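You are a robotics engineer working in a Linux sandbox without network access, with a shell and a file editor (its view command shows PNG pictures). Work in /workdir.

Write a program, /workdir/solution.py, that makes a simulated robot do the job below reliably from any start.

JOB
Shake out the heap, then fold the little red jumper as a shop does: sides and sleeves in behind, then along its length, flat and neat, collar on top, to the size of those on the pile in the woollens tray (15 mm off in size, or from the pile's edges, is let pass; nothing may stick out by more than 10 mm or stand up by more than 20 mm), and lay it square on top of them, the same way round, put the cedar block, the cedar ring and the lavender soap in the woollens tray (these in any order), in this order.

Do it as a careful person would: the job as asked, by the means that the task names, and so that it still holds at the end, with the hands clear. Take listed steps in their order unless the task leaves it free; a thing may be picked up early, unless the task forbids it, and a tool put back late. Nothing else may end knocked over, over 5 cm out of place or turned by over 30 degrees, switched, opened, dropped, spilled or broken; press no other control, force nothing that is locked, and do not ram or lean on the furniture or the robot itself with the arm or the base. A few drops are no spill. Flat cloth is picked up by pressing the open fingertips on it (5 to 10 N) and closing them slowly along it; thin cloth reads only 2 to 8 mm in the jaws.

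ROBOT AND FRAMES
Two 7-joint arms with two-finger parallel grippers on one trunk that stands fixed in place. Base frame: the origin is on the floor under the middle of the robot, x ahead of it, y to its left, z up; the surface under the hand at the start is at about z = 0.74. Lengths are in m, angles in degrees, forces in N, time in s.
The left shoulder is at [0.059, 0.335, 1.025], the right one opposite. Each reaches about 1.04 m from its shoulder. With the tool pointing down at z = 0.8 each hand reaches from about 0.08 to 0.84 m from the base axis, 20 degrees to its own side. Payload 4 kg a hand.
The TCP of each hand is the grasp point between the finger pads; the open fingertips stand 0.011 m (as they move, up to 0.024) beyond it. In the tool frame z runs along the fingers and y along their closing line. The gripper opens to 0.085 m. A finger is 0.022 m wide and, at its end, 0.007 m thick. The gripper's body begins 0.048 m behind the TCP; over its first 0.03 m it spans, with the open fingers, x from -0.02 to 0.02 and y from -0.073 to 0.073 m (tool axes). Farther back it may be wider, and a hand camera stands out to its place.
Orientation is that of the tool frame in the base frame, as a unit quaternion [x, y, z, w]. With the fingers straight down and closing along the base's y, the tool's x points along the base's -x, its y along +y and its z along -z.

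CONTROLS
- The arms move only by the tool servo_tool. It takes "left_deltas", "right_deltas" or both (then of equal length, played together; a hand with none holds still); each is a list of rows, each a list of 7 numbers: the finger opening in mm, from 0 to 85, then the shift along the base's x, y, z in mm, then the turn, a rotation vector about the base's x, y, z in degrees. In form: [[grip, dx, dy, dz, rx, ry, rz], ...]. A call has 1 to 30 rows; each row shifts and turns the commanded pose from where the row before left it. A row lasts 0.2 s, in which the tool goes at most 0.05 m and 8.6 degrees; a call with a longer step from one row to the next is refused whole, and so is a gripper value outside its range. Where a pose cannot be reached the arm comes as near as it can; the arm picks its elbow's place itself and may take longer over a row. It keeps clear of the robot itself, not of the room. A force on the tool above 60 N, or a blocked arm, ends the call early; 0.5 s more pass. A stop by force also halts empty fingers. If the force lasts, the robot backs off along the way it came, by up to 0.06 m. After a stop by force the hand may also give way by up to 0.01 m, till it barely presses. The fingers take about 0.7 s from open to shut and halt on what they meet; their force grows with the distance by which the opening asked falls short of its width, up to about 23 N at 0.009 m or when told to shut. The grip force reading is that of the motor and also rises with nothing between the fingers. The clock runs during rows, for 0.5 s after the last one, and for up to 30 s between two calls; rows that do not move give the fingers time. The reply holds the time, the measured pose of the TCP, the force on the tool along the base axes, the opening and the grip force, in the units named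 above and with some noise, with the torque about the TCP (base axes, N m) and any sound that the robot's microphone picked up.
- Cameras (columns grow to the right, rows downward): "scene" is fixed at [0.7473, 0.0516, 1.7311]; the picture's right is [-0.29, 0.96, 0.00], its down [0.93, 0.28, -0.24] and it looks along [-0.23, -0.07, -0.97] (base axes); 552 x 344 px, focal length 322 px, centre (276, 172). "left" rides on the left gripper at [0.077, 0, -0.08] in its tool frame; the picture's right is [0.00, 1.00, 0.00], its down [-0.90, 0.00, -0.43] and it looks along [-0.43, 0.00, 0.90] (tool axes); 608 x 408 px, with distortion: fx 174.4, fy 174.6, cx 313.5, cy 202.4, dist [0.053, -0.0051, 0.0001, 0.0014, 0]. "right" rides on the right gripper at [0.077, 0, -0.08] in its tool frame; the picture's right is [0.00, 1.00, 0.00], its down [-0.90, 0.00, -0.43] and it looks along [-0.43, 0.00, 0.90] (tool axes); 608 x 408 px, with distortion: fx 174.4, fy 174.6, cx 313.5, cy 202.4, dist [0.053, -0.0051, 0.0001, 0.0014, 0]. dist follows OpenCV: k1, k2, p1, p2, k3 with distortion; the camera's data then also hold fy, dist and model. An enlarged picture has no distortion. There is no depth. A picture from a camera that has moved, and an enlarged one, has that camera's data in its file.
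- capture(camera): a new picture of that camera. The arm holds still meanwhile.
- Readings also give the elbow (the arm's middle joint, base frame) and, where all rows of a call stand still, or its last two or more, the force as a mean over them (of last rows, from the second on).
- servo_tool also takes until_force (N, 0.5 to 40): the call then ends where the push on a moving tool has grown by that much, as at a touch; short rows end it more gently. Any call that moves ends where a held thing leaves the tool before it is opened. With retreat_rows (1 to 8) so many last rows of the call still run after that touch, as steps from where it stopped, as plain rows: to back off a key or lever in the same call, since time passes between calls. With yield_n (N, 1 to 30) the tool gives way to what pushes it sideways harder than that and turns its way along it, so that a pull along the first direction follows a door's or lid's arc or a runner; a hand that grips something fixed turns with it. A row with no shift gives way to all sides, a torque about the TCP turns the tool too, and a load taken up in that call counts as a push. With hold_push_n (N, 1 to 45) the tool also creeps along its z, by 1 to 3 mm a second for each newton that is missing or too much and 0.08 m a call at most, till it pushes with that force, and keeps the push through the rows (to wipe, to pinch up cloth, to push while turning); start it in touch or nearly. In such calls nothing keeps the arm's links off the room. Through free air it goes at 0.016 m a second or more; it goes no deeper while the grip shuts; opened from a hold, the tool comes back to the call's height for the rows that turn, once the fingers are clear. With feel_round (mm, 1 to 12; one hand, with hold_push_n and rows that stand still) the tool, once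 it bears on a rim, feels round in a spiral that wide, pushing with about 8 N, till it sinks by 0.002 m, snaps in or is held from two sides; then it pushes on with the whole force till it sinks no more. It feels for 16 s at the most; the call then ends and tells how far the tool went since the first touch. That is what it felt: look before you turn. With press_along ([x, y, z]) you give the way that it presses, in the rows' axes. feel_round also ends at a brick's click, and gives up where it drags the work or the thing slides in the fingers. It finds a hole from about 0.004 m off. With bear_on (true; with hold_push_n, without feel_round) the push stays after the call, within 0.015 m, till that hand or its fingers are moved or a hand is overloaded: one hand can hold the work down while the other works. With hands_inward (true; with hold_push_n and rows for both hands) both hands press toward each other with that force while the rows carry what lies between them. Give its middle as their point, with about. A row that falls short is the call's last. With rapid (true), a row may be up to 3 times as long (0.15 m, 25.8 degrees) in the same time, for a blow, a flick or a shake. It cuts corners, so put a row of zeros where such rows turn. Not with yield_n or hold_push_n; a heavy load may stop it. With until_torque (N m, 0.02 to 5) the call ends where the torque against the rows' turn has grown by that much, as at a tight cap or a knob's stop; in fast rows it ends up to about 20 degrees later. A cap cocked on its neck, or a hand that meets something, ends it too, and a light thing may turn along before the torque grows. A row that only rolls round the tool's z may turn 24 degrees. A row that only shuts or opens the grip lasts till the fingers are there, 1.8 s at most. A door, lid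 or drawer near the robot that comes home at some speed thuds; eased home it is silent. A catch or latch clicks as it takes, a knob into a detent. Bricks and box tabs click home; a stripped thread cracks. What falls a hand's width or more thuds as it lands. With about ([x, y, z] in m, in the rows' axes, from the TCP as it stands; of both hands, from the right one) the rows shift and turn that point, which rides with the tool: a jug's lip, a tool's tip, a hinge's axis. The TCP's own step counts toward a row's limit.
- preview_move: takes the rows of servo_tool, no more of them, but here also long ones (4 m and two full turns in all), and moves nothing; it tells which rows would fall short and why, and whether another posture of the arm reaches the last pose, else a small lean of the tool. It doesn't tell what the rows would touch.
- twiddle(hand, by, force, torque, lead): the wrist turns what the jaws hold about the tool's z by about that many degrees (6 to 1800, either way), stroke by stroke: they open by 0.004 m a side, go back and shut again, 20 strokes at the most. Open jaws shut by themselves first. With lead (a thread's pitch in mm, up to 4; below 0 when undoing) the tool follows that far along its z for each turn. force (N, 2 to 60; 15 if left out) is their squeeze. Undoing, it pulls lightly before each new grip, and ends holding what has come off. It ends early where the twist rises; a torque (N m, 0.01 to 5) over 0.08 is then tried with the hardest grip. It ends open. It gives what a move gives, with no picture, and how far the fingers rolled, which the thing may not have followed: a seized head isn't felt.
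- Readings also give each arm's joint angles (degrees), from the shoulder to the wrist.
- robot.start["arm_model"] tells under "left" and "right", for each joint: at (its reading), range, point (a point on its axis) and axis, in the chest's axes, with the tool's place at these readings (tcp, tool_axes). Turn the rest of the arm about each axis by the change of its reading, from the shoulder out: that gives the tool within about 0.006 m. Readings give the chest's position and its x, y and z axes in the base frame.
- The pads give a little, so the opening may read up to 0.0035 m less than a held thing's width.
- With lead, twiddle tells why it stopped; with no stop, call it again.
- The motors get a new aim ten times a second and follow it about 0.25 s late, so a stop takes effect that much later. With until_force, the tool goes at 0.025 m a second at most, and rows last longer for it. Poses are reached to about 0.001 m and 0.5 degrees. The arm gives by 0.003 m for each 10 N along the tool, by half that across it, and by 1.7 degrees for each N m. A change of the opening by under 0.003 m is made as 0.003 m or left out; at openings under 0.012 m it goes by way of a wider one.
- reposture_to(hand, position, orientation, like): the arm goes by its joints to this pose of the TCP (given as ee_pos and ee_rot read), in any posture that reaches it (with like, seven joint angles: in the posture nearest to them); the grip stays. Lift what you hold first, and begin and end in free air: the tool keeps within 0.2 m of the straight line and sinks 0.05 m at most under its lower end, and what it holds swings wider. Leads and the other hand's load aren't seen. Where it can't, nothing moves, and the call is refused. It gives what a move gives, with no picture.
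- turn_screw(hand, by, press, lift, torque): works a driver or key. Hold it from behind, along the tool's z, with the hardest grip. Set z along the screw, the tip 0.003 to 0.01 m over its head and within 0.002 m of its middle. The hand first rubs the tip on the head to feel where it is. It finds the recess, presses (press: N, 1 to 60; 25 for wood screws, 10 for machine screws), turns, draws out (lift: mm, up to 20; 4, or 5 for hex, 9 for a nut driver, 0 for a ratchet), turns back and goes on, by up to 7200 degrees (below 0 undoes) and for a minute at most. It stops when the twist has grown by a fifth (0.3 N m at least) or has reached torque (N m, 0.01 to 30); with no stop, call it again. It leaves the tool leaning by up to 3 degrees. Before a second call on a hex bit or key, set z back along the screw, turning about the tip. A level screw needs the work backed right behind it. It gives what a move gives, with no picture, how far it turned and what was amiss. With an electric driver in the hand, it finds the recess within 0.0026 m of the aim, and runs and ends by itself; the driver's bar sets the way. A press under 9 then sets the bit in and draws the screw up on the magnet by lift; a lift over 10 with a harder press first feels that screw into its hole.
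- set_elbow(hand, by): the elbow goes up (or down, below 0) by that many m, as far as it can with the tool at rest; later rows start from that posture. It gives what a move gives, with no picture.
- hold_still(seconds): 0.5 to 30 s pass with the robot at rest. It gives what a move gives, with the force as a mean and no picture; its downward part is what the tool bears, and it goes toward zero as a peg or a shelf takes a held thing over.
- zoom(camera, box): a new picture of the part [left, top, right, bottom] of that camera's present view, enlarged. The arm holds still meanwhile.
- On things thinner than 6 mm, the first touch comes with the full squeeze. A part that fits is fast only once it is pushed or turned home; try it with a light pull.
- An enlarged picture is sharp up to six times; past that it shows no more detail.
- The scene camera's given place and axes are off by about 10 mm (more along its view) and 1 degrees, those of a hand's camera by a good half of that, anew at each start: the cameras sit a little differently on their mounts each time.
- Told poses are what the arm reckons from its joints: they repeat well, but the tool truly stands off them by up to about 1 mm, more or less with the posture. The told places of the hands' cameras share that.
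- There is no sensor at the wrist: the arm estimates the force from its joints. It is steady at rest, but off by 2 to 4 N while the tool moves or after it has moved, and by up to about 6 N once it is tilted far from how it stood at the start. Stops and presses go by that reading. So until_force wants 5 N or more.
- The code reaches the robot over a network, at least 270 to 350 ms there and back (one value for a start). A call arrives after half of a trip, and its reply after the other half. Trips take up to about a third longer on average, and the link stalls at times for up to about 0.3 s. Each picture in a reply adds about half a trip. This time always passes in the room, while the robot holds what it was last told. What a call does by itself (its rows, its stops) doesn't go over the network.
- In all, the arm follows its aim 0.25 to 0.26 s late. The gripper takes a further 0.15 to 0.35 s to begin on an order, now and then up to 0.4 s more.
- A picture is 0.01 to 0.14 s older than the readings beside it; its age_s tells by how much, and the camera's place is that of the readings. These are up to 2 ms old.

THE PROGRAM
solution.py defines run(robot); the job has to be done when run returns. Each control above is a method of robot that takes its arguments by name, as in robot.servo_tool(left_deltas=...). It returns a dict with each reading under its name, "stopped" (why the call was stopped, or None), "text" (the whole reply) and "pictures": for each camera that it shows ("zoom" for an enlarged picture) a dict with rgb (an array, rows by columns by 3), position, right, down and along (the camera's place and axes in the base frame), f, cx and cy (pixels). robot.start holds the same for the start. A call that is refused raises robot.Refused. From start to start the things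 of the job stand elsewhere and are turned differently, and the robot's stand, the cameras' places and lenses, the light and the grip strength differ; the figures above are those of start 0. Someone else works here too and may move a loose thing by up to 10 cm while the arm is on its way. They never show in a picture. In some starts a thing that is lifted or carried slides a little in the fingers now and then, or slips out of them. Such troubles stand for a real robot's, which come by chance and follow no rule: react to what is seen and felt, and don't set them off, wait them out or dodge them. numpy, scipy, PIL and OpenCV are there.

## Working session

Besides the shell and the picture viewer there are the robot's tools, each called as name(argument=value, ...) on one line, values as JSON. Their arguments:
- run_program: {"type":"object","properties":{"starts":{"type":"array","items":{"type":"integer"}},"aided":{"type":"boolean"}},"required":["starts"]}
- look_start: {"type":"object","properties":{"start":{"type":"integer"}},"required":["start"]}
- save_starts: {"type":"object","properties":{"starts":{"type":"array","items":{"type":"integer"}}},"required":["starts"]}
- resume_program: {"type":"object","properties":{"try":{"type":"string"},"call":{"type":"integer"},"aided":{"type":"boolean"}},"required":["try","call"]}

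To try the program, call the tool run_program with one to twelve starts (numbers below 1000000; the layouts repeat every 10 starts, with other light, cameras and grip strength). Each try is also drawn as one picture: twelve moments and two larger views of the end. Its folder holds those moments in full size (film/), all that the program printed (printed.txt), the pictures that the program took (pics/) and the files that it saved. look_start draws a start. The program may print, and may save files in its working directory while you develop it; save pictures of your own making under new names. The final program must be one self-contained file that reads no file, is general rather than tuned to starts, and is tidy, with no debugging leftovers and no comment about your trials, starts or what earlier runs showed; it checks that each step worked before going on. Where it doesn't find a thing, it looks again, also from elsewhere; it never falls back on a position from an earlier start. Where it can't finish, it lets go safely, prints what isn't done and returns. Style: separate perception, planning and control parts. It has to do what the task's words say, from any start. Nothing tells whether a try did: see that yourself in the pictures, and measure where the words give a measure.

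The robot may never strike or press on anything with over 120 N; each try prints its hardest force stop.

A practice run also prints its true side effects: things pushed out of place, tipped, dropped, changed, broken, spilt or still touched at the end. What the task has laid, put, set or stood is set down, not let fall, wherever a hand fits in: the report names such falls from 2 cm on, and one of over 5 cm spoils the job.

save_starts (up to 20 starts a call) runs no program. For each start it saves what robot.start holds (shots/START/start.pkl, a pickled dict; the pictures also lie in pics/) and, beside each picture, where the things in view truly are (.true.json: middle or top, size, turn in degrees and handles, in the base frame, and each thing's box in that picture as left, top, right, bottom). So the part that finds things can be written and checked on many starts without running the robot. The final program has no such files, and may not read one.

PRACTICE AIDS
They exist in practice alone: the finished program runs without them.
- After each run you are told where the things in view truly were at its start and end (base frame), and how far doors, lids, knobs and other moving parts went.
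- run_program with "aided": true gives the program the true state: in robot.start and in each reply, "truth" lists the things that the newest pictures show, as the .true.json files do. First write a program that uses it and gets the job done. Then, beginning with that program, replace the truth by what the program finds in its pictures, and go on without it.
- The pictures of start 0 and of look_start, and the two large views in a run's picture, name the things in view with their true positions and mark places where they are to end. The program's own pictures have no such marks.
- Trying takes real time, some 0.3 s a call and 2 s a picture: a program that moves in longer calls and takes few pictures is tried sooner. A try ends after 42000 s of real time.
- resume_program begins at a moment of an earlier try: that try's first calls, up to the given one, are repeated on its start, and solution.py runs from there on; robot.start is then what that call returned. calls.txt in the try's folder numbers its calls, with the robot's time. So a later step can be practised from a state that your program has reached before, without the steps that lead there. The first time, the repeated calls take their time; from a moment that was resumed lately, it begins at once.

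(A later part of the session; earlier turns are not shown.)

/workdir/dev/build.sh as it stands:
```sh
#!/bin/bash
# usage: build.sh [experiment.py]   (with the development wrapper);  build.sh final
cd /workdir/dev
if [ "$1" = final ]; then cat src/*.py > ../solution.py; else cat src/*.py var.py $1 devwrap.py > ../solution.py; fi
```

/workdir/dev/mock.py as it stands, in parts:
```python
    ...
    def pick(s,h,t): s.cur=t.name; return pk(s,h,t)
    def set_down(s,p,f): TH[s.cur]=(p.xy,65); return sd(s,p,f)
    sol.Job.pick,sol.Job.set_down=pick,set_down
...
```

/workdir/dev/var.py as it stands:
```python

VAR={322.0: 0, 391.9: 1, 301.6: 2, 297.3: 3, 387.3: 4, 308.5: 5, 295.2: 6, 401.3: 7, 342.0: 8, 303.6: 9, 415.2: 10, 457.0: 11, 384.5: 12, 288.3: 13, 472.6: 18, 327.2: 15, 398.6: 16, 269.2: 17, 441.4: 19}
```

```bash
cd /workdir/dev; cat src/15_things.py; cat kin.py t1.py tops.py mont.py; ls ../runs; nproc; free -g
```

```text
def tints(plan):
    """How much redder and how much bluer than the table each cell is."""
    logs = np.log(cv2.GaussianBlur(plan.rgb, (0, 0), 1.0) + 4)
    red, blue = logs[..., 0] - logs[..., 1], logs[..., 2] - logs[..., 1]
    pale = plan.seen & (np.abs(red) < 0.17) & (logs[..., 1] > np.log(45))
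    if not pale.any():
        return red, blue
    return red - np.median(red[pale]), blue - np.median(blue[pale])


@dataclass
class Thing:
    """A small thing: its middle on the table and the azimuth of its long side."""
    name: str
    xy: np.ndarray
    angle: float
    pixel: np.ndarray
    view: View


THING_SIZE = {"cedar block": (0.045, 0.028, 0.020), "cedar ring": (0.037, 0.037, 0.017),
              "lavender soap": (0.050, 0.032, 0.020)}
THING_MIDDLE = 0.0095
ROUNDING = 0.003     # what the rounded edges take off the outline


def silhouette(plan, name, xy, angle, floor):
    """The cells that a small thing would cover if it lay there."""
    length, width, height = np.array(THING_SIZE[name]) - ROUNDING
    if name == "cedar ring":
        outline = length / 2 * heading(np.arange(0, 360, 15)).T
    else:
        outline = np.array([[1, 1], [1, -1], [-1, -1], [-1, 1]]) * [width / 2, length / 2]
    eye, level = plan.view.position[:2], plan.view.position[2] - TABLE
    points = np.vstack([eye + (Frame(xy, angle).world(outline) - eye) * (level - plan.height) / (level - z)
                        for z in (floor + ROUNDING / 2, floor + ROUNDING / 2 + height)])
    cells = np.round(16 * (plan.frame.local(points) - plan.corner) / plan.step).astype(np.int32)
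    return cv2.fillConvexPoly(np.zeros(plan.seen.shape, np.uint8), cv2.convexHull(cells), 1, shift=4) > 0


def find_things(view, x_range=(0.5, 0.92), y_range=(-0.45, 0.3), floor=0.0):
    """The small things that this view shows whole."""
    plan = Plan(view, BASE, y_range, x_range, floor + THING_MIDDLE)
    red, blue = tints(plan)
    lit = plan.seen & (plan.rgb.max(-1) > 26)
    things = []
    for names, mask in ((["lavender soap"], blue > 0.2), (["cedar block", "cedar ring"], red > 0.33)):
        count, labels, stats, _ = cv2.connectedComponentsWithStats(opened(lit & mask, 2).astype(np.uint8))
        for label in range(1, count):
            left, top, columns, rows, area = stats[label]
            if not 500 < area < 3800:
                continue
            u, v = plan.corner + np.array([left + columns / 2, top + rows / 2]) * plan.step
            patch = Plan(view, BASE, (u - 0.05, u + 0.05), (v - 0.05, v + 0.05), plan.height)
            solid = ndimage.binary_fill_holes(plan.sample(labels == label, BASE.world(patch.uv)) > 0.5)
            if not patch.seen[grown(solid, 3)].all():
                continue
            xy = patch.points(solid).mean(0)
            fits = []
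            for name in names:
                for angle in [0] if name == "cedar ring" else range(0, 180, 3):
                    shape = silhouette(patch, name, xy, angle, floor)
                    fits.append(((shape & solid).sum() / (shape | solid).sum(), name, angle))
            fit, name, angle = max(fits)
            if fit > 0.78:
                things.append(Thing(name, xy, angle, view.project(above(xy, plan.height))[0], view))
    return things


def calibrate(sightings):
    """How each hand camera sits on its mount, from (hand, thing) sightings out of several poses."""
    places, groups = [], []
    for _, thing in sightings:
        near = [i for i, place in enumerate(places) if norm(place - thing.xy) < 0.033]
        groups.append(near[0] if near else len(places))
        if not near:
            places.append(thing.xy)
    spread = np.tile([0.009] * 3 + [0.004] * 3, 2)

    def misfit(x):
        mounts = dict(zip(HANDS, x[:12].reshape(2, 6)))
        misses = [View(thing.view.picture, mounts[hand]).on_plane([thing.pixel], THING_MIDDLE)[0]
                  - x[12:].reshape(-1, 2)[group] for (hand, thing), group in zip(sightings, groups)]
        return np.r_[np.ravel(misses) / 0.0007, 0.5 * x[:12] / spread]

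    fit = least_squares(misfit, np.r_[np.zeros(12), np.ravel(places)], loss="soft_l1", x_scale=0.005)
    fit = least_squares(misfit, fit.x, loss="cauchy", f_scale=1.5, x_scale=0.005)
    return dict(zip(HANDS, fit.x[:12].reshape(2, 6)))
import numpy as np, pickle
from scipy.spatial.transform import Rotation as Rot
class Kin:
    def __init__(s,m,chest=(0,0,1.0248)):
        s.at=np.radians(m['at']); s.rng=np.radians(m['range']); s.p=np.array(m['point'])+chest; s.a=np.array(m['axis']); s.a/=np.linalg.norm(s.a,axis=1)[:,None]
        s.tcp=np.array(m['tcp'])+chest; s.R=np.array(m['tool_axes']).T
    def fk(s,q):
        R=np.eye(3); t=np.zeros(3); P=[];A=[]
        Rs=Rot.from_rotvec(s.a*(q-s.at)[:,None]).as_matrix()
        for i in range(7):
            P.append(R@s.p[i]+t); A.append(R@s.a[i])
            t=t+R@(s.p[i]-Rs[i]@s.p[i]); R=R@Rs[i]
        return R@s.tcp+t,R@s.R,np.array(P),np.array(A)
    def ik(s,p,r,q=None,it=100):
        q=s.at.copy() if q is None else q.copy(); Rm=r.as_matrix()
        for _ in range(it):
            x,R,P,A=s.fk(q); e=np.r_[p-x,0.3*Rot.from_matrix(Rm@R.T).as_rotvec()]
            if np.linalg.norm(e)<3e-4: break
            J=np.vstack([np.cross(A,x-P).T,0.3*A.T])
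            dq=J.T@np.linalg.solve(J@J.T+1e-3*np.eye(6),e); dq*=min(1,0.3/np.abs(dq).max())
            q=np.clip(q+dq,s.rng[:,0],s.rng[:,1])
        return q,np.linalg.norm(e)
S=pickle.load(open('/workdir/shots/0/start.pkl','rb'))
K={h:Kin(S['arm_model'][h]) for h in ('left','right')}
if __name__=='__main__':
    from lib0 import tool
    k=K['left']; print(np.linalg.norm(np.diff(k.p,axis=0),axis=1), np.linalg.norm(k.p[5]-k.p[3]),np.linalg.norm(k.p[3]-k.p[1]))
    sh=k.p[1]
    print('min tilt for left at z=.745');
    ys=np.arange(-0.1,-0.66,-0.05); print('     ',' '.join(f'{y:5.2f}' for y in ys))
    for x in np.arange(0.3,0.8,0.05):
        row=[]
        for y in ys:
            az=np.degrees(np.arctan2(y-sh[1],x-sh[0])); ok=-1
            for t in range(0,85,5):
                w=np.array([x,y,0.745])-tool(0,t,az).apply([0,0,0.3095])
                if np.linalg.norm(w-sh)<0.725: ok=t;break
            row.append(ok)
        print(f'{x:.2f} ',' '.join(f'{v:5d}' for v in row))
import sys,glob,pickle,json,importlib.util,time
sys.path.insert(0,'/workdir/dev')
import numpy as np,cv2
from util import load
exec(''.join(open(f).read() for f in sorted(glob.glob('/workdir/dev/src/*.py'))))
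np.set_printoptions(precision=1, suppress=True, linewidth=200)
def truth(s):
    T=json.load(open(glob.glob(f'/workdir/shots/{s}/pics/*scene.true.json')[0])); T=T['things'] if isinstance(T,dict) else T
    out={}
    for f in glob.glob(f'/workdir/shots/{s}/pics/*.true.json'):
        T=json.load(open(f)); T=T['things'] if isinstance(T,dict) else T
        for t in T:
            if 'folded' not in t['name'] or t['centre'][2]>0.77: out[t['name']]=t
    return out
import sys,glob,os
from util import *
# usage: tops.py OUT cols res  files...
def top(f,res,box=(0.2,0.78,-0.72,-0.1)):
    c=load(f); im=rect(c,*box,res,0.745,0.1,1.0)
    g=im[im[:,:,2]>im[:,:,1]*1.5]
    k=min(2.5,190/max(np.percentile(g[:,2],90),1)) if len(g) else 1
    im=np.clip(im*k,0,255).astype(np.uint8)
    cv2.putText(im,f.split('/')[-3][2:]+' '+os.path.basename(f)[:3],(30,im.shape[0]-6),0,0.45,(255,0,0),1); return im
def sheet(ims,cols,out):
    while len(ims)%cols: ims.append(np.zeros_like(ims[0]))
    cv2.imwrite(out,np.vstack([np.hstack(ims[k:k+cols]) for k in range(0,len(ims),cols)]))
if __name__=='__main__':
    box=eval(os.environ.get('BOX','(0.2,0.78,-0.72,-0.1)'))
    sheet([top(f,float(sys.argv[3]),box) for f in sys.argv[4:]],int(sys.argv[2]),sys.argv[1])
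import sys,cv2,numpy as np,os
out=sys.argv[1]; cols=int(sys.argv[2]); W=int(sys.argv[3]); fs=sys.argv[4:]
H=int(W*0.67); ims=[]
for f in fs:
    im=cv2.imread(f); k=min(W/im.shape[1],H/im.shape[0]); im=cv2.resize(im,None,fx=k,fy=k,interpolation=cv2.INTER_AREA if k<1 else cv2.INTER_CUBIC)
    c=np.zeros((H,W,3),np.uint8); c[:min(H,im.shape[0]),:min(W,im.shape[1])]=im[:H,:W]
    cv2.putText(c,os.path.basename(f)[:-4],(4,14),0,0.45,(0,255,0),1); ims.append(c)
while len(ims)%cols: ims.append(np.zeros((H,W,3),np.uint8))
cv2.imwrite(out,np.vstack([np.hstack(ims[k:k+cols]) for k in range(0,len(ims),cols)]))
002_start0
003_start0
003_start1
003_start2
003_start3
003_start4
003_start5
003_start6
003_start7
003_start8
003_start9
004_start0
004_start1
004_start2
004_start3
004_start4
004_start5
004_start6
004_start8
005_start0
005_start1
005_start11
005_start13
005_start14
005_start16
005_start3
005_start4
006_start0
006_start1
006_start10
006_start11
006_start2
006_start3
006_start4
006_start5
006_start6
006_start7
006_start8
006_start9
007_start7
008_start0
009_start0
009_start1
009_start2
009_start3
009_start4
009_start5
009_start6
009_start7
009_start8
009_start9
2
               total        used        free      shared  buff/cache   available
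Mem:               3           0           3           0           0           3
Swap:              0           0           0
```

```bash
cd /workdir/dev; sed -i 's/def set_down(s,p,f): TH\[s.cur\]=(p.xy,65); return sd(s,p,f)/def set_down(s,p,f,*a): TH[s.cur]=(p.xy,65); return sd(s,p,f,*a)/' mock.py
for P in "-95, 25, -115, 100, 28, 72, -20" "-80, 22, -95, 96, 22, 74, -15"; do sed -i "s/\"right\": \[-[0-9, -]*\]}/\"right\": [$P]}/" src/50_control.py; grep POSTURE src/50_control.py | head -1; ./build.sh "e6.py dry.py"; for K in 0 1 2 3 4 5 6 7 8 9 10 11; do echo -n "$K: "; python3 mock.py $K q 2>&1 | tr '\n' ' '; grep -c -E "unreach|SHORT|SETBACK|Traceback" /tmp/log.txt; done; done
```

```text
    POSTURE = {"left": [-5, 35, -50, 88, 15, 65, 10], "right": [-95, 25, -115, 100, 28, 72, -20]}
0: awake 125.50000000000003 t 363.85000000000014 0
1: awake 133.29999999999998 t 359.80000000000007 0
2: awake 133.89999999999998 t 372.05000000000024 0
3: awake 125.30000000000001 t 351.8 0
4: awake 125.70000000000002 t 364.0500000000002 0
5: awake 133.09999999999997 t 359.4000000000001 0
6: awake 134.09999999999997 t 372.6500000000002 0
7: awake 124.70000000000002 t 350.6 0
8: awake 124.70000000000002 t 363.25000000000017 0
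9: awake 132.7 t 358.80000000000007 0
10: awake 133.09999999999997 t 371.2500000000002 0
11: awake 124.30000000000003 t 350.59999999999997 0
    POSTURE = {"left": [-5, 35, -50, 88, 15, 65, 10], "right": [-80, 22, -95, 96, 22, 74, -15]}
0: awake 125.50000000000003 t 363.85000000000014 0
1: awake 133.29999999999998 t 359.80000000000007 0
2: awake 133.89999999999998 t 372.05000000000024 0
3: awake 125.30000000000001 t 351.8 0
4: awake 125.70000000000002 t 364.0500000000002 0
5: awake 133.09999999999997 t 359.4000000000001 0
6: awake 134.09999999999997 t 372.6500000000002 0
7: awake 124.70000000000002 t 350.6 0
8: awake 124.70000000000002 t 363.25000000000017 0
9: awake 132.7 t 358.80000000000007 0
10: awake 133.09999999999997 t 371.2500000000002 0
11: unreach right [ 0.555 -0.57   0.881] 0.004 [-175.  -60. -106.   77.  -57.   83.  132.] unreach right [ 0.557 -0.59   0.879] 0.018 [-175.  -67.  -95.   74.  -66.   91.  136.] unreach right [ 0.564 -0.575  0.924] 0.006 [-175.  -64.  -92.   71.  -65.   97.  135.] unreach right [ 0.564 -0.575  0.966] 0.016 [-175.  -62.  -89.   66.  -64.  102.  133.] unreach right [ 0.564 -0.575  1.009] 0.032 [-175.  -59.  -88.   61.  -63.  106.  131.] awake 77.60000000000001 t 265.40000000000003 3
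```

```bash
cd /workdir/dev; sed -i "s/\"right\": \[-[0-9, -]*\]}/\"right\": [-95, 25, -115, 100, 28, 72, -20]}/" src/50_control.py; ./build.sh "e6.py dry.py"; python3 mock.py 11 | cut -c1-170 | sed -n '/^body/,$p' | awk 'NR>8' | grep -v -E "capture|zoom" | sed 's/ F\[0,0,0\]//g' | head -120
```

```text
see move_by_hem 1
hem (Frame(origin=array([ 0.421, -0.208]), angle=-99.4073358722069), 0.2569557354876516)
[71] servo n10r 0s t=156.8 L[0.304,-0.201,0.879] w40.0 q[50,48,-38,76,41,65,-87] R[0.534,-0.239,0.879] w40.0 q[-25,76,-96,81,68,102,111]
[72] servo n7 0s t=159.0 L[0.304,-0.201,0.88] w5.0 q[50,48,-38,76,41,65,-86] R[0.534,-0.239,0.88] w5.0 q[-25,76,-96,81,68,102,111]
[73] servo n23r 0s t=164.4 L[0.224,-0.277,1.237] w5.0 q[55,37,-61,36,41,93,0] R[0.217,-0.511,1.235] w5.0 q[-117,47,-153,89,40,115,70]
[74] servo n20r 0s t=169.3 L[0.664,-0.276,1.012] w38.0 q[30,64,-58,34,52,56,29] R[0.672,-0.517,1.01] w38.0 q[-37,65,-86,34,61,104,88]
[75] servo n6r 0s t=171.3 L[0.4,0.3,1.05] w38.0 q[-80,12,-91,106,9,65,16]
[76] repos n0 0s t=174.3 L[0.4,0.3,1.05] w38.0 q[-40,0,-40,107,-6,65,32]
[77] repos n0 0s t=177.3 R[0.43,-0.4,1.13] w38.0 q[-83,24,-101,91,27,82,-17]
see move_by_hem 2
hem (Frame(origin=array([ 0.681, -0.396]), angle=-177.99044618697886), 0.25665784616878556)
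body Frame(origin=array([ 0.683, -0.397]), angle=np.float64(-178.80352120374323)) 0.005470588235294116 [0, 0] [0.1954534355023286, 0.1978186139769059]
fold variant True False 0.19 0.13 0.25
cuff 1 End(xy=array([ 0.286, -0.578]), angle=-178.51509710198175, width=np.float64(0.04434053910433078)) 0.1954534355023286 True
[78] servo n6r 0s t=179.4 R[0.286,-0.578,0.87] w70.0 q[-98,49,-82,120,55,65,-9]
[79] servo n8 0s t=181.8 R[0.286,-0.578,0.879] w5.0 q[-99,48,-83,120,54,66,-9]
[80] servo n17r 0s t=186.1 R[0.532,-0.763,1.009] w60.0 q[-55,58,-56,34,46,100,-37]
[81] repos n0 0s t=189.1 R[0.43,-0.4,1.13] w60.0 q[-83,24,-101,91,27,82,-17]
see fold 0
cuff -1 End(xy=array([ 0.283, -0.224]), angle=179.85251813880208, width=np.float64(0.04353074438571306)) 0.19219601631136918 True
[82] servo n6r 0s t=191.2 R[0.284,-0.224,0.87] w70.0 q[-24,20,-61,135,28,39,-57]
[83] servo n8 0s t=193.6 R[0.284,-0.224,0.879] w5.0 q[-27,18,-63,134,26,40,-55]
[84] servo n8r 0s t=196.0 R[0.514,-0.055,0.879] w5.0 q[1,55,-63,82,49,73,-1]
   spread truth 1
[86] servo n14r 0s t=200.2 R[0.557,-0.59,0.879] w5.0 q[-57,61,-70,74,56,81,57]
[87] servo n16 0s t=204.2 R[0.598,-0.399,1.008] w44.0 q[-35,47,-65,66,42,90,3]
[88] repos n0 0s t=207.2 R[0.43,-0.4,1.13] w44.0 q[-83,24,-101,91,27,82,-17]
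see fold 1
flip -1 0.035 0.134 0.088
[89] servo n6r 0s t=209.3 R[0.645,-0.273,0.878] w42.0 q[-18,58,-56,67,46,77,-32]
[90] servo n7 0s t=211.6 R[0.645,-0.273,0.879] w5.0 q[-18,58,-56,67,46,77,-32]
[91] servo n12 0s t=214.8 R[0.647,-0.344,1.008] w34.0 q[-22,51,-59,53,42,94,-20]
[92] repos n0 0s t=217.8 R[0.43,-0.4,1.13] w34.0 q[-83,24,-101,91,27,82,-17]
see fold 2
cuff End(xy=array([ 0.515, -0.758]), angle=-71.26016644852449, width=np.float64(0.052176842674233614)) 0.20707221714568122
[93] servo n7r 0s t=220.1 R[0.515,-0.758,0.87] w70.0 q[-61,60,-48,57,41,78,-50]
[94] servo n8 0s t=222.5 R[0.515,-0.758,0.879] w5.0 q[-61,59,-48,57,41,79,-49]
[95] servo n14r 0s t=226.2 R[0.549,-0.21,0.879] w5.0 q[-14,45,-49,88,37,64,-107]
[96] servo n16 0s t=230.2 R[0.598,-0.399,1.009] w44.0 q[-35,47,-63,65,40,89,-40]
[97] repos n0 0s t=233.2 R[0.43,-0.4,1.13] w44.0 q[-83,24,-101,91,27,82,-17]
see fold 3
flip 1 0.035 0.135 0.088
[98] servo n6r 0s t=235.3 R[0.651,-0.524,0.878] w42.0 q[-39,62,-59,57,50,82,-6]
[99] servo n7 0s t=237.5 R[0.651,-0.524,0.879] w5.0 q[-39,62,-59,57,50,82,-6]
[100] servo n12 0s t=240.8 R[0.649,-0.451,1.009] w34.0 q[-31,54,-61,48,45,96,-9]
[101] repos n0 0s t=243.8 R[0.43,-0.4,1.13] w34.0 q[-83,24,-101,91,27,82,-17]
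see tidy 0
strip Frame(origin=array([ 0.682, -0.399]), angle=np.float64(-179.45869295963865))
[[ 94  93  94  93  92  93  93  93  94  93  96  96  97 100 100 103 105 107 107 110 111 110 107 102  99  94  94  90  90  89  91  88]
 [ 89  89  90  89  89  89  91  89  90  93  93  94  97  98  99 102 105 105 107 110 110 109 106 103 100  98  94  93  93  92  92  92]]
flip 1 0.21500000000000002 0.111 0.08399999999999999
[102] servo n5r 0s t=245.6 R[0.468,-0.499,0.877] w40.0 q[-61,48,-66,100,48,66,-20]
[103] servo n7 0s t=247.9 R[0.468,-0.499,0.879] w5.0 q[-61,48,-66,100,48,66,-20]
[104] servo n12 0s t=251.1 R[0.468,-0.47,1.009] w34.0 q[-62,38,-75,89,37,81,-15]
[105] repos n0 0s t=254.1 R[0.43,-0.4,1.13] w34.0 q[-83,24,-101,91,27,82,-17]
see tidy 1
strip Frame(origin=array([ 0.69 , -0.398]), angle=np.float64(-180.63113342292027))
[[78 77 79 79 77 78 78 79 78 78 81 81 83 84 86 86 88 89 91 94 94 93 90 89 86 81 78 77 77 77 77 76]
 [77 78 78 78 77 78 78 78 79 79 79 82 83 83 86 86 89 90 90 93 94 94 93 88 85 83 80 77 77 78 78 77]]
ends [0.001 0.   ] [0.345 0.344] 0.36366666666666664
[106] servo n9r 0s t=256.8 L[0.36,-0.319,0.879] w44.0 q[40,58,-48,65,38,49,8] R[0.359,-0.47,0.879] w44.0 q[-84,80,-105,110,55,88,60]
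[107] servo n7 0s t=259.0 L[0.36,-0.318,0.881] w5.0 q[40,58,-48,65,38,49,8] R[0.359,-0.471,0.881] w5.0 q[-84,80,-105,110,55,88,60]
[108] servo n19 0s t=263.6 L[0.666,-0.316,1.011] w38.0 q[30,65,-53,34,39,46,32] R[0.672,-0.475,1.011] w38.0 q[-40,70,-99,36,60,105,83]
[109] servo n6r 0s t=265.7 L[0.4,0.3,1.05] w38.0 q[-60,1,-60,106,-5,65,32]
[110] repos n0 0s t=268.7 L[0.4,0.3,1.05] w38.0 q[-40,0,-40,107,-6,65,32]
[111] repos n0 0s t=271.7 R[0.43,-0.4,1.13] w38.0 q[-83,24,-101,91,27,82,-17]
see finish 0
[[ 97  95  97  99  99 101  99 101]
 [ 84  83  83  81  81  79  77  78]]
packet [0.011 0.005] [0.192 0.187] 0.183
[112] servo n9r 0s t=274.3 L[0.657,-0.328,0.878] w48.0 q[34,72,-41,35,36,41,5] R[0.668,-0.482,0.878] w48.0 q[-42,78,-88,43,57,96,85]
[113] servo n7 0s t=276.6 L[0.656,-0.326,0.88] w5.0 q[34,72,-41,35,36,42,6] R[0.668,-0.483,0.881] w5.0 q[-42,78,-88,43,57,96,86]
[114] servo n19 0s t=281.2 L[0.337,0.094,1.033] w5.0 q[-52,23,-93,113,4,51,21] R[0.343,-0.061,1.032] w5.0 q[-36,40,-100,109,30,57,19]
[116] servo n19 0s t=286.4 L[0.511,0.1,1.012] w40.0 q[-26,38,-66,88,15,59,25] R[0.516,-0.055,1.011] w40.0 q[-22,52,-83,83,37,68,34]
[117] servo n5r 0s t=288.2 R[0.44,-0.35,1.05] w40.0 q[-51,22,-68,93,21,79,-19]
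[118] repos n0 0s t=291.2 R[0.43,-0.4,1.13] w40.0 q[-83,24,-101,91,27,82,-17]
[119] servo n3r 0s t=292.7 L[0.62,0.022,1.106] w85.0 q[14,40,-40,46,28,85,-13]
things [('cedar block', array([0.666, 0.179]), 30), ('cedar ring', array([ 0.747, -0.148]), 0), ('lavender soap', array([ 0.63, -0.06]), 65)]
[121] servo n4r 0s t=294.8 L[0.621,0.191,0.956] w85.0 q[-8,36,-37,84,28,54,-20]
[123] servo n5r 0s t=297.2 L[0.662,0.185,0.796] w65.0 q[-27,62,-53,88,38,31,31]
[124] servo n4 0s t=298.8 L[0.662,0.185,0.766] w65.0 q[-26,65,-50,89,40,28,31]
[125] servo n1 0s t=299.9 L[0.662,0.185,0.766] w43.0 q[-26,65,-50,89,40,28,31]
[126] servo n3 0s t=301.3 L[0.662,0.185,0.806] w43.0 q[-27,62,-53,88,38,32,31]
[127] servo n12 0s t=304.6 L[0.356,0.15,0.794] w43.0 q[-31,48,-51,134,48,8,33]
[128] servo n5 0s t=306.4 L[0.356,0.15,0.77] w43.0 q[-26,49,-43,135,50,2,33]
[129] servo n5 0s t=308.3 L[0.356,0.164,0.826] w59.0 q[-41,48,-63,133,44,18,36]
[130] servo n3 0s t=309.7 L[0.356,0.164,0.926] w59.0 q[-54,44,-88,126,30,38,40]
[131] servo n6r 0s t=311.8 L[0.565,-0.119,1.106] w85.0 q[30,46,-43,35,34,89,-11]
things [('cedar ring', array([ 0.747, -0.148]), 0), ('lavender soap', array([ 0.63, -0.06]), 65)]
[133] servo n3r 0s t=313.7 L[0.591,-0.034,0.956] w85.0 q[14,45,-42,68,34,63,-21]
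[135] servo n4r 0s t=315.9 L[0.624,-0.057,0.796] w70.0 q[28,51,-15,88,56,20,-59]
[136] servo n4 0s t=317.5 L[0.624,-0.057,0.766] w70.0 q[31,54,-11,88,58,16,-63]
[137] servo n1 0s t=318.6 L[0.624,-0.057,0.766] w48.0 q[31,54,-11,88,58,16,-63]
[138] servo n3 0s t=320.0 L[0.624,-0.057,0.806] w48.0 q[28,50,-16,88,55,21,-58]
[139] servo n12 0s t=323.3 L[0.5,0.154,0.794] w48.0 q[-37,69,-71,107,55,40,36]
[140] servo n5 0s t=325.1 L[0.5,0.154,0.77] w48.0 q[-36,71,-68,107,58,38,35]
[141] servo n5 0s t=327.0 L[0.5,0.169,0.826] w64.0 q[-40,67,-75,107,52,45,38]
[142] servo n3 0s t=328.4 L[0.5,0.169,0.926] w64.0 q[-42,60,-85,101,42,56,40]
[143] servo n4r 0s t=330.1 L[0.635,0.163,1.106] w85.0 q[-8,38,-56,57,36,83,-20]
things [('cedar ring', array([ 0.747, -0.148]), 0)]
[145] servo n5r 0s t=332.4 L[0.706,-0.119,0.956] w85.0 q[23,63,-50,36,49,69,-16]
[147] servo n4r 0s t=334.6 L[0.741,-0.144,0.797] w57.0 q[21,73,-44,46,57,45,-25]
[148] servo n4 0s t=336.2 L[0.741,-0.144,0.767] w57.0 q[22,75,-43,46,58,42,-26]
[149] servo n1 0s t=337.3 L[0.741,-0.144,0.767] w35.0 q[22,75,-43,46,58,42,-26]
[150] servo n3 0s t=338.7 L[0.74,-0.144,0.807] w35.0 q[21,72,-45,46,57,46,-24]
[151] servo n15 0s t=342.6 L[0.428,0.153,0.795] w35.0 q[-39,64,-69,121,61,31,25]
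[152] servo n5 0s t=344.4 L[0.428,0.153,0.771] w35.0 q[-37,65,-64,121,65,28,23]
[153] servo n5 0s t=346.3 L[0.427,0.168,0.827] w51.0 q[-43,62,-75,120,56,37,29]
[154] servo n3 0s t=347.7 L[0.427,0.168,0.927] w51.0 q[-48,56,-90,114,42,50,33]
[155] servo n5r 0s t=349.6 L[0.347,0.108,1.05] w85.0 q[-12,17,-64,96,16,77,-55]
left over []
real 2
```

```bash
cd /workdir/dev; ./build.sh e6.py; python3 -c "import ast;ast.parse(open('/workdir/solution.py').read())"; grep -c "_see\b" ../solution.py; cp -r src src_e6
```

```text
0
```

run_program(starts=[0,1,2,3,4,5,6,7,8,9,10,11], aided=true)

```text
start 0: the program ran to its end; ended at 104 s after 43 calls; force stops 0; side effects: jumper is still touched; picture: runs/010_start0/film.png
truly, at the start (base frame, m): little red jumper middle [0.471, -0.312, 0.764], its own corners (two of the hem, then the upper outer ends) [[0.484, -0.216, 0.745], [0.559, -0.398, 0.743], [0.496, -0.355, 0.748], [0.416, -0.318, 0.743]], the middle of its top edge [0.537, -0.288, 0.741], 20% lying open; cedar block middle [0.666, 0.179, 0.75], turned -82.0 degrees; woollens tray top [0.415, 0.075, 0.745], turned -88.0 degrees; cedar ring middle [0.631, -0.098, 0.748], turned 74.0 degrees; lavender soap middle [0.717, -0.227, 0.75], turned -65.0 degrees; folded jumper middle [0.435, 0.045, 0.783], turned -87.0 degrees; folded jumper middle [0.439, 0.053, 0.758], turned -90.0 degrees; woollens tray middle [0.415, 0.075, 0.751], turned -88.0 degrees
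truly, at the end (base frame, m): little red jumper middle [0.451, -0.243, 0.76], its own corners (two of the hem, then the upper outer ends) [[0.466, -0.319, 0.741], [0.504, -0.387, 0.745], [0.492, -0.26, 0.772], [0.406, -0.228, 0.75]], the middle of its top edge [0.455, -0.25, 0.749], 21% lying open; cedar block middle [0.666, 0.179, 0.75], turned -82.0 degrees; woollens tray top [0.415, 0.075, 0.745], turned -88.0 degrees; cedar ring middle [0.631, -0.098, 0.748], turned 74.0 degrees; lavender soap middle [0.625, -0.001, 0.75], turned -114.0 degrees; folded jumper middle [0.435, 0.045, 0.783], turned -87.0 degrees; folded jumper middle [0.439, 0.053, 0.758], turned -90.0 degrees; woollens tray middle [0.415, 0.075, 0.751], turned -88.0 degrees
EXC Refused: the controller broke the call off; the robot may have moved

start 1: the program ran to its end; ended at 82 s after 31 calls; force stops 0; side effects: jumper is still touched; picture: runs/010_start1/film.png
truly, at the start (base frame, m): little red jumper middle [0.471, -0.312, 0.764], its own corners (two of the hem, then the upper outer ends) [[0.484, -0.216, 0.745], [0.559, -0.398, 0.743], [0.496, -0.355, 0.748], [0.416, -0.318, 0.743]], the middle of its top edge [0.537, -0.288, 0.741], 20% lying open; cedar block middle [0.66, 0.085, 0.75], turned -47.0 degrees; woollens tray top [0.418, 0.028, 0.745], turned -93.0 degrees; cedar ring middle [0.698, -0.065, 0.748], turned 66.0 degrees; lavender soap middle [0.693, 0.004, 0.75], turned -81.0 degrees; folded jumper middle [0.435, -0.004, 0.783], turned -92.0 degrees; folded jumper middle [0.444, 0.004, 0.758], turned -95.0 degrees; woollens tray middle [0.418, 0.028, 0.751], turned -93.0 degrees
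truly, at the end (base frame, m): little red jumper middle [0.459, -0.403, 0.874], its own corners (two of the hem, then the upper outer ends) [[0.4, -0.452, 0.744], [0.5, -0.409, 0.742], [0.49, -0.458, 0.953], [0.462, -0.425, 0.853]], the middle of its top edge [0.478, -0.414, 0.875], 10% lying open; cedar block middle [0.66, 0.085, 0.75], turned -47.0 degrees; woollens tray top [0.418, 0.028, 0.745], turned -93.0 degrees; cedar ring middle [0.698, -0.065, 0.748], turned 66.0 degrees; lavender soap middle [0.693, 0.004, 0.75], turned -81.0 degrees; folded jumper middle [0.435, -0.004, 0.783], turned -92.0 degrees; woollens tray middle [0.418, 0.028, 0.751], turned -93.0 degrees; folded jumper middle [0.444, 0.004, 0.758], turned -95.0 degrees
EXC Refused: the controller broke the call off; the robot may have moved

start 2: the program ran to its end; ended at 86 s after 31 calls; force stops 0; side effects: jumper is still touched; picture: runs/010_start2/film.png
truly, at the start (base frame, m): little red jumper middle [0.464, -0.33, 0.763], its own corners (two of the hem, then the upper outer ends) [[0.377, -0.369, 0.742], [0.375, -0.301, 0.743], [0.463, -0.256, 0.753], [0.527, -0.364, 0.745]], the middle of its top edge [0.486, -0.276, 0.742], 20% lying open; cedar block middle [0.716, 0.087, 0.75], turned -68.0 degrees; woollens tray top [0.417, 0.051, 0.745], turned -93.0 degrees; cedar ring middle [0.626, -0.067, 0.748], turned 59.0 degrees; lavender soap middle [0.699, -0.081, 0.75], turned -91.0 degrees; folded jumper middle [0.434, 0.019, 0.783], turned -92.0 degrees; folded jumper middle [0.443, 0.027, 0.758], turned -95.0 degrees; woollens tray middle [0.417, 0.051, 0.751], turned -93.0 degrees
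truly, at the end (base frame, m): little red jumper middle [0.457, -0.287, 0.759], its own corners (two of the hem, then the upper outer ends) [[0.42, -0.505, 0.743], [0.406, -0.417, 0.748], [0.437, -0.185, 0.743], [0.511, -0.356, 0.746]], the middle of its top edge [0.484, -0.259, 0.741], 27% lying open; cedar block middle [0.716, 0.087, 0.75], turned -68.0 degrees; woollens tray top [0.417, 0.051, 0.745], turned -93.0 degrees; cedar ring middle [0.626, -0.067, 0.748], turned 59.0 degrees; lavender soap middle [0.699, -0.081, 0.75], turned -91.0 degrees; folded jumper middle [0.434, 0.019, 0.783], turned -92.0 degrees; folded jumper middle [0.443, 0.027, 0.758], turned -95.0 degrees; woollens tray middle [0.417, 0.051, 0.751], turned -93.0 degrees
EXC Refused: the controller broke the call off; the robot may have moved

start 3: the program ran to its end; ended at 86 s after 31 calls; force stops 0; side effects: jumper is still touched; picture: runs/010_start3/film.png
truly, at the start (base frame, m): little red jumper middle [0.464, -0.33, 0.763], its own corners (two of the hem, then the upper outer ends) [[0.377, -0.369, 0.742], [0.375, -0.301, 0.743], [0.463, -0.256, 0.753], [0.527, -0.364, 0.745]], the middle of its top edge [0.486, -0.276, 0.742], 20% lying open; cedar block middle [0.713, 0.145, 0.75], turned -75.0 degrees; woollens tray top [0.429, 0.034, 0.745], turned -88.0 degrees; cedar ring middle [0.747, -0.148, 0.748], turned 127.0 degrees; lavender soap middle [0.632, -0.105, 0.75], turned -85.0 degrees; folded jumper middle [0.449, 0.005, 0.783], turned -87.0 degrees; folded jumper middle [0.453, 0.013, 0.758], turned -90.0 degrees; woollens tray middle [0.429, 0.034, 0.751], turned -88.0 degrees
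truly, at the end (base frame, m): little red jumper middle [0.456, -0.284, 0.758], its own corners (two of the hem, then the upper outer ends) [[0.425, -0.492, 0.742], [0.353, -0.389, 0.746], [0.452, -0.181, 0.746], [0.509, -0.359, 0.75]], the middle of its top edge [0.494, -0.246, 0.741], 30% lying open; cedar block middle [0.713, 0.145, 0.75], turned -75.0 degrees; woollens tray top [0.429, 0.034, 0.745], turned -88.0 degrees; cedar ring middle [0.747, -0.148, 0.748], turned 127.0 degrees; lavender soap middle [0.632, -0.105, 0.75], turned -85.0 degrees; folded jumper middle [0.449, 0.005, 0.783], turned -87.0 degrees; folded jumper middle [0.453, 0.013, 0.758], turned -90.0 degrees; woollens tray middle [0.429, 0.034, 0.751], turned -88.0 degrees
EXC Refused: the controller broke the call off; the robot may have moved

start 4: the program ran to its end; ended at 105 s after 43 calls; force stops 0; side effects: jumper is still touched; picture: runs/010_start4/film.png
truly, at the start (base frame, m): little red jumper middle [0.464, -0.33, 0.763], its own corners (two of the hem, then the upper outer ends) [[0.377, -0.369, 0.742], [0.375, -0.301, 0.743], [0.463, -0.256, 0.753], [0.527, -0.364, 0.745]], the middle of its top edge [0.486, -0.276, 0.742], 20% lying open; cedar block middle [0.733, 0.167, 0.75], turned -85.0 degrees; woollens tray top [0.412, 0.092, 0.745], turned -91.0 degrees; cedar ring middle [0.624, 0.024, 0.748], turned 102.0 degrees; lavender soap middle [0.7, -0.191, 0.75], turned -79.0 degrees; folded jumper middle [0.43, 0.061, 0.783], turned -89.0 degrees; folded jumper middle [0.437, 0.069, 0.758], turned -92.0 degrees; woollens tray middle [0.412, 0.092, 0.751], turned -91.0 degrees
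truly, at the end (base frame, m): little red jumper middle [0.459, -0.283, 0.759], its own corners (two of the hem, then the upper outer ends) [[0.425, -0.494, 0.743], [0.395, -0.396, 0.747], [0.458, -0.183, 0.748], [0.508, -0.354, 0.75]], the middle of its top edge [0.49, -0.257, 0.741], 27% lying open; cedar block middle [0.733, 0.167, 0.75], turned -85.0 degrees; woollens tray top [0.412, 0.092, 0.745], turned -91.0 degrees; cedar ring middle [0.624, 0.024, 0.748], turned 102.0 degrees; lavender soap middle [0.618, 0.12, 0.75], turned -115.0 degrees; folded jumper middle [0.43, 0.061, 0.783], turned -89.0 degrees; folded jumper middle [0.437, 0.069, 0.758], turned -92.0 degrees; woollens tray middle [0.412, 0.092, 0.751], turned -91.0 degrees
EXC Refused: the controller broke the call off; the robot may have moved

start 5: the program ran to its end; ended at 83 s after 31 calls; force stops 0; side effects: jumper is still touched; picture: runs/010_start5/film.png
truly, at the start (base frame, m): little red jumper middle [0.459, -0.318, 0.764], its own corners (two of the hem, then the upper outer ends) [[0.446, -0.414, 0.745], [0.371, -0.232, 0.743], [0.435, -0.275, 0.748], [0.514, -0.312, 0.743]], the middle of its top edge [0.393, -0.342, 0.741], 20% lying open; cedar block middle [0.636, 0.142, 0.75], turned -99.0 degrees; woollens tray top [0.413, 0.005, 0.745], turned -93.0 degrees; cedar ring middle [0.697, 0.074, 0.748], turned 53.0 degrees; lavender soap middle [0.679, -0.115, 0.75], turned -91.0 degrees; folded jumper middle [0.431, -0.026, 0.783], turned -91.0 degrees; folded jumper middle [0.438, -0.018, 0.758], turned -94.0 degrees; woollens tray middle [0.413, 0.005, 0.751], turned -93.0 degrees
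truly, at the end (base frame, m): little red jumper middle [0.469, -0.368, 0.832], its own corners (two of the hem, then the upper outer ends) [[0.541, -0.515, 0.746], [0.445, -0.485, 0.745], [0.441, -0.293, 0.871], [0.488, -0.364, 0.815]], the middle of its top edge [0.456, -0.376, 0.816], 18% lying open; cedar block middle [0.636, 0.142, 0.75], turned -99.0 degrees; woollens tray top [0.413, 0.005, 0.745], turned -93.0 degrees; cedar ring middle [0.697, 0.074, 0.748], turned 53.0 degrees; lavender soap middle [0.679, -0.115, 0.75], turned -91.0 degrees; folded jumper middle [0.431, -0.026, 0.783], turned -91.0 degrees; folded jumper middle [0.438, -0.018, 0.758], turned -94.0 degrees; woollens tray middle [0.413, 0.005, 0.751], turned -93.0 degrees
EXC Refused: the controller broke the call off; the robot may have moved

start 6: the simulator could not run this start; take another

start 7: the program ran to its end; ended at 83 s after 31 calls; force stops 0; side effects: jumper is still touched; picture: runs/010_start7/film.png
truly, at the start (base frame, m): little red jumper middle [0.464, -0.33, 0.763], its own corners (two of the hem, then the upper outer ends) [[0.377, -0.369, 0.742], [0.375, -0.301, 0.743], [0.463, -0.256, 0.753], [0.527, -0.364, 0.745]], the middle of its top edge [0.486, -0.276, 0.742], 20% lying open; cedar block middle [0.706, -0.055, 0.75], turned -114.0 degrees; woollens tray top [0.442, 0.087, 0.745], turned -93.0 degrees; cedar ring middle [0.68, 0.065, 0.748], turned 74.0 degrees; lavender soap middle [0.741, -0.14, 0.75], turned -107.0 degrees; folded jumper middle [0.459, 0.056, 0.783], turned -92.0 degrees; folded jumper middle [0.468, 0.063, 0.758], turned -95.0 degrees; woollens tray middle [0.442, 0.087, 0.751], turned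 -93.0 degrees
truly, at the end (base frame, m): little red jumper middle [0.459, -0.286, 0.759], its own corners (two of the hem, then the upper outer ends) [[0.425, -0.495, 0.743], [0.393, -0.403, 0.747], [0.451, -0.184, 0.741], [0.509, -0.36, 0.75]], the middle of its top edge [0.503, -0.25, 0.741], 27% lying open; cedar block middle [0.706, -0.055, 0.75], turned -114.0 degrees; woollens tray top [0.442, 0.087, 0.745], turned -93.0 degrees; cedar ring middle [0.68, 0.065, 0.748], turned 74.0 degrees; lavender soap middle [0.741, -0.14, 0.75], turned -107.0 degrees; folded jumper middle [0.459, 0.056, 0.783], turned -92.0 degrees; folded jumper middle [0.468, 0.063, 0.758], turned -95.0 degrees; woollens tray middle [0.442, 0.087, 0.751], turned -93.0 degrees
EXC Refused: the controller broke the call off; the robot may have moved

start 8: the program ran to its end; ended at 121 s after 51 calls; force stops 0; side effects: jumper is still touched; picture: runs/010_start8/film.png
truly, at the start (base frame, m): little red jumper middle [0.459, -0.317, 0.764], its own corners (two of the hem, then the upper outer ends) [[0.446, -0.414, 0.745], [0.371, -0.232, 0.743], [0.435, -0.275, 0.748], [0.514, -0.312, 0.743]], the middle of its top edge [0.393, -0.341, 0.741], 20% lying open; cedar block middle [0.69, 0.035, 0.75], turned -121.0 degrees; woollens tray top [0.418, 0.036, 0.745], turned -89.0 degrees; cedar ring middle [0.648, -0.092, 0.748], turned 117.0 degrees; lavender soap middle [0.737, -0.231, 0.75], turned -110.0 degrees; folded jumper middle [0.438, 0.006, 0.783], turned -87.0 degrees; folded jumper middle [0.443, 0.015, 0.758], turned -90.0 degrees; woollens tray middle [0.418, 0.036, 0.751], turned -89.0 degrees
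truly, at the end (base frame, m): little red jumper middle [0.459, -0.287, 0.758], its own corners (two of the hem, then the upper outer ends) [[0.525, -0.448, 0.745], [0.424, -0.463, 0.745], [0.413, -0.185, 0.741], [0.48, -0.328, 0.75]], the middle of its top edge [0.433, -0.302, 0.763], 27% lying open; cedar block middle [0.69, 0.035, 0.75], turned -121.0 degrees; woollens tray top [0.418, 0.036, 0.745], turned -89.0 degrees; cedar ring middle [0.648, -0.092, 0.748], turned 117.0 degrees; lavender soap middle [0.624, 0.1, 0.75], turned -116.0 degrees; folded jumper middle [0.438, 0.006, 0.783], turned -87.0 degrees; folded jumper middle [0.443, 0.015, 0.758], turned -90.0 degrees; woollens tray middle [0.418, 0.036, 0.751], turned -89.0 degrees
EXC Refused: the controller broke the call off; the robot may have moved

start 9: the program ran to its end; ended at 83 s after 31 calls; force stops 0; side effects: jumper is still touched; picture: runs/010_start9/film.png
truly, at the start (base frame, m): little red jumper middle [0.471, -0.312, 0.764], its own corners (two of the hem, then the upper outer ends) [[0.484, -0.216, 0.745], [0.559, -0.398, 0.743], [0.496, -0.355, 0.748], [0.416, -0.318, 0.743]], the middle of its top edge [0.537, -0.288, 0.741], 20% lying open; cedar block middle [0.661, 0.156, 0.75], turned -52.0 degrees; woollens tray top [0.422, 0.082, 0.745], turned -83.0 degrees; cedar ring middle [0.654, -0.016, 0.748], turned 75.0 degrees; lavender soap middle [0.697, -0.087, 0.75], turned -78.0 degrees; folded jumper middle [0.445, 0.054, 0.783], turned -82.0 degrees; folded jumper middle [0.447, 0.069, 0.758], turned -85.0 degrees; woollens tray middle [0.422, 0.082, 0.751], turned -83.0 degrees
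truly, at the end (base frame, m): little red jumper middle [0.462, -0.342, 0.838], its own corners (two of the hem, then the upper outer ends) [[0.474, -0.343, 0.741], [0.522, -0.439, 0.742], [0.498, -0.387, 0.889], [0.44, -0.329, 0.823]], the middle of its top edge [0.472, -0.354, 0.813], 11% lying open; cedar block middle [0.661, 0.156, 0.75], turned -52.0 degrees; woollens tray top [0.422, 0.082, 0.745], turned -83.0 degrees; cedar ring middle [0.654, -0.016, 0.748], turned 75.0 degrees; lavender soap middle [0.697, -0.087, 0.75], turned -78.0 degrees; folded jumper middle [0.445, 0.054, 0.783], turned -82.0 degrees; woollens tray middle [0.422, 0.082, 0.751], turned -83.0 degrees; folded jumper middle [0.447, 0.069, 0.758], turned -85.0 degrees
EXC Refused: the controller broke the call off; the robot may have moved

start 10: the program ran to its end; ended at 105 s after 43 calls; force stops 0; side effects: jumper is still touched; picture: runs/010_start10/film.png
truly, at the start (base frame, m): little red jumper middle [0.471, -0.312, 0.764], its own corners (two of the hem, then the upper outer ends) [[0.484, -0.216, 0.745], [0.559, -0.398, 0.743], [0.496, -0.355, 0.748], [0.416, -0.318, 0.743]], the middle of its top edge [0.537, -0.288, 0.741], 20% lying open; cedar block middle [0.666, 0.179, 0.75], turned -82.0 degrees; woollens tray top [0.415, 0.075, 0.745], turned -88.0 degrees; cedar ring middle [0.631, -0.098, 0.748], turned 74.0 degrees; lavender soap middle [0.717, -0.227, 0.75], turned -65.0 degrees; folded jumper middle [0.435, 0.045, 0.783], turned -87.0 degrees; folded jumper middle [0.439, 0.053, 0.758], turned -90.0 degrees; woollens tray middle [0.415, 0.075, 0.751], turned -88.0 degrees
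truly, at the end (base frame, m): little red jumper middle [0.454, -0.48, 0.939], its own corners (two of the hem, then the upper outer ends) [[0.396, -0.439, 0.745], [0.506, -0.522, 0.757], [0.495, -0.534, 1.022], [0.467, -0.511, 0.908]], the middle of its top edge [0.464, -0.499, 0.944], 10% lying open; cedar block middle [0.666, 0.179, 0.75], turned -82.0 degrees; woollens tray top [0.415, 0.075, 0.745], turned -88.0 degrees; cedar ring middle [0.631, -0.098, 0.748], turned 74.0 degrees; lavender soap middle [0.625, -0.001, 0.75], turned -115.0 degrees; folded jumper middle [0.435, 0.045, 0.783], turned -87.0 degrees; woollens tray middle [0.415, 0.075, 0.751], turned -88.0 degrees; folded jumper middle [0.439, 0.053, 0.758], turned -90.0 degrees
EXC Refused: the controller broke the call off; the robot may have moved

start 11: the program ran to its end; ended at 80 s after 31 calls; force stops 0; side effects: jumper is still touched; picture: runs/010_start11/film.png
truly, at the start (base frame, m): little red jumper middle [0.471, -0.312, 0.764], its own corners (two of the hem, then the upper outer ends) [[0.484, -0.216, 0.745], [0.559, -0.398, 0.743], [0.496, -0.355, 0.748], [0.416, -0.318, 0.743]], the middle of its top edge [0.537, -0.288, 0.741], 20% lying open; cedar block middle [0.66, 0.085, 0.75], turned -47.0 degrees; woollens tray top [0.418, 0.028, 0.745], turned -93.0 degrees; cedar ring middle [0.698, -0.065, 0.748], turned 66.0 degrees; lavender soap middle [0.693, 0.004, 0.75], turned -81.0 degrees; folded jumper middle [0.435, -0.004, 0.783], turned -92.0 degrees; folded jumper middle [0.444, 0.004, 0.758], turned -95.0 degrees; woollens tray middle [0.418, 0.028, 0.751], turned -93.0 degrees
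truly, at the end (base frame, m): little red jumper middle [0.461, -0.458, 0.947], its own corners (two of the hem, then the upper outer ends) [[0.468, -0.401, 0.782], [0.507, -0.455, 0.742], [0.488, -0.516, 1.01], [0.443, -0.454, 0.945]], the middle of its top edge [0.469, -0.48, 0.933], 9% lying open; cedar block middle [0.66, 0.085, 0.75], turned -47.0 degrees; woollens tray top [0.418, 0.028, 0.745], turned -93.0 degrees; cedar ring middle [0.698, -0.065, 0.748], turned 66.0 degrees; lavender soap middle [0.693, 0.004, 0.75], turned -81.0 degrees; folded jumper middle [0.435, -0.004, 0.783], turned -92.0 degrees; woollens tray middle [0.418, 0.028, 0.751], turned -93.0 degrees; folded jumper middle [0.444, 0.004, 0.758], turned -95.0 degrees
EXC Refused: the controller broke the call off; the robot may have moved
```

```bash
cd /workdir/runs; for k in 1 2 5; do echo == $k; tail -22 010_start$k/log.txt | cut -c1-260; done; ls 010_start1 010_start6; cat 010_start1/printed.txt; tail -4 010_start1/calls.txt | cut -c1-1500
```

```text
== 1
                ~~~~~~~~~~~~~^^^^^^^^^^^^^^^^
  File "solution.py", line 1069, in draw_out
    arms.move(*draw_path(arms.aim["right"], height, shakes))
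    ~~~~~~~~~^^^^^^^^^^^^^^^^^^^^^^^^^^^^^^^^^^^^^^^^^^^^^^^
  File "solution.py", line 884, in move
    ended = self._play(track[first:first + count], touching or first + count < len(track), options)
  File "solution.py", line 1341, in _play1
    e=_play0(s,poses,touching,options)
  File "solution.py", line 954, in _play
    self.reply = self.robot.servo_tool(**rows, **options)
                 ~~~~~~~~~~~~~~~~~~~~~^^^^^^^^^^^^^^^^^^^
  File "solution.py", line 1325, in f
    t=_time.time(); o=getattr(s._r,name)(**kw); s.n+=1; s._t(o)
                      ~~~~~~~~~~~~~~~~~~^^^^^^
    return self._answer()
           ~~~~~~~~~~~~^^
Refused: the controller broke the call off; the robot may have moved

real 971
== 2
                ~~~~~~~~~~~~~^^^^^^^^^^^^^^^^
  File "solution.py", line 1069, in draw_out
    arms.move(*draw_path(arms.aim["right"], height, shakes))
    ~~~~~~~~~^^^^^^^^^^^^^^^^^^^^^^^^^^^^^^^^^^^^^^^^^^^^^^^
  File "solution.py", line 884, in move
    ended = self._play(track[first:first + count], touching or first + count < len(track), options)
  File "solution.py", line 1341, in _play1
    e=_play0(s,poses,touching,options)
  File "solution.py", line 954, in _play
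    self.reply = self.robot.servo_tool(**rows, **options)
                 ~~~~~~~~~~~~~~~~~~~~~^^^^^^^^^^^^^^^^^^^
  File "solution.py", line 1325, in f
    t=_time.time(); o=getattr(s._r,name)(**kw); s.n+=1; s._t(o)
                      ~~~~~~~~~~~~~~~~~~^^^^^^
    return self._answer()
           ~~~~~~~~~~~~^^
Refused: the controller broke the call off; the robot may have moved

real 952
== 5
                ~~~~~~~~~~~~~^^^^^^^^^^^^^^^^
  File "solution.py", line 1069, in draw_out
    arms.move(*draw_path(arms.aim["right"], height, shakes))
    ~~~~~~~~~^^^^^^^^^^^^^^^^^^^^^^^^^^^^^^^^^^^^^^^^^^^^^^^
  File "solution.py", line 884, in move
    ended = self._play(track[first:first + count], touching or first + count < len(track), options)
  File "solution.py", line 1341, in _play1
    e=_play0(s,poses,touching,options)
  File "solution.py", line 954, in _play
    self.reply = self.robot.servo_tool(**rows, **options)
                 ~~~~~~~~~~~~~~~~~~~~~^^^^^^^^^^^^^^^^^^^
  File "solution.py", line 1325, in f
    t=_time.time(); o=getattr(s._r,name)(**kw); s.n+=1; s._t(o)
                      ~~~~~~~~~~~~~~~~~~^^^^^^
    return self._answer()
           ~~~~~~~~~~~~^^
Refused: the controller broke the call off; the robot may have moved

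real 956
010_start1:
calls.txt
film
film.png
log.txt
pics
printed.txt
solution.py

010_start6:
log.txt
pics
printed.txt
solution.py
EXC Refused: the controller broke the call off; the robot may have moved
27 68.1 s capture
28 70.9 s servo_tool
29 72.3 s servo_tool
30 75.1 s servo_tool
```

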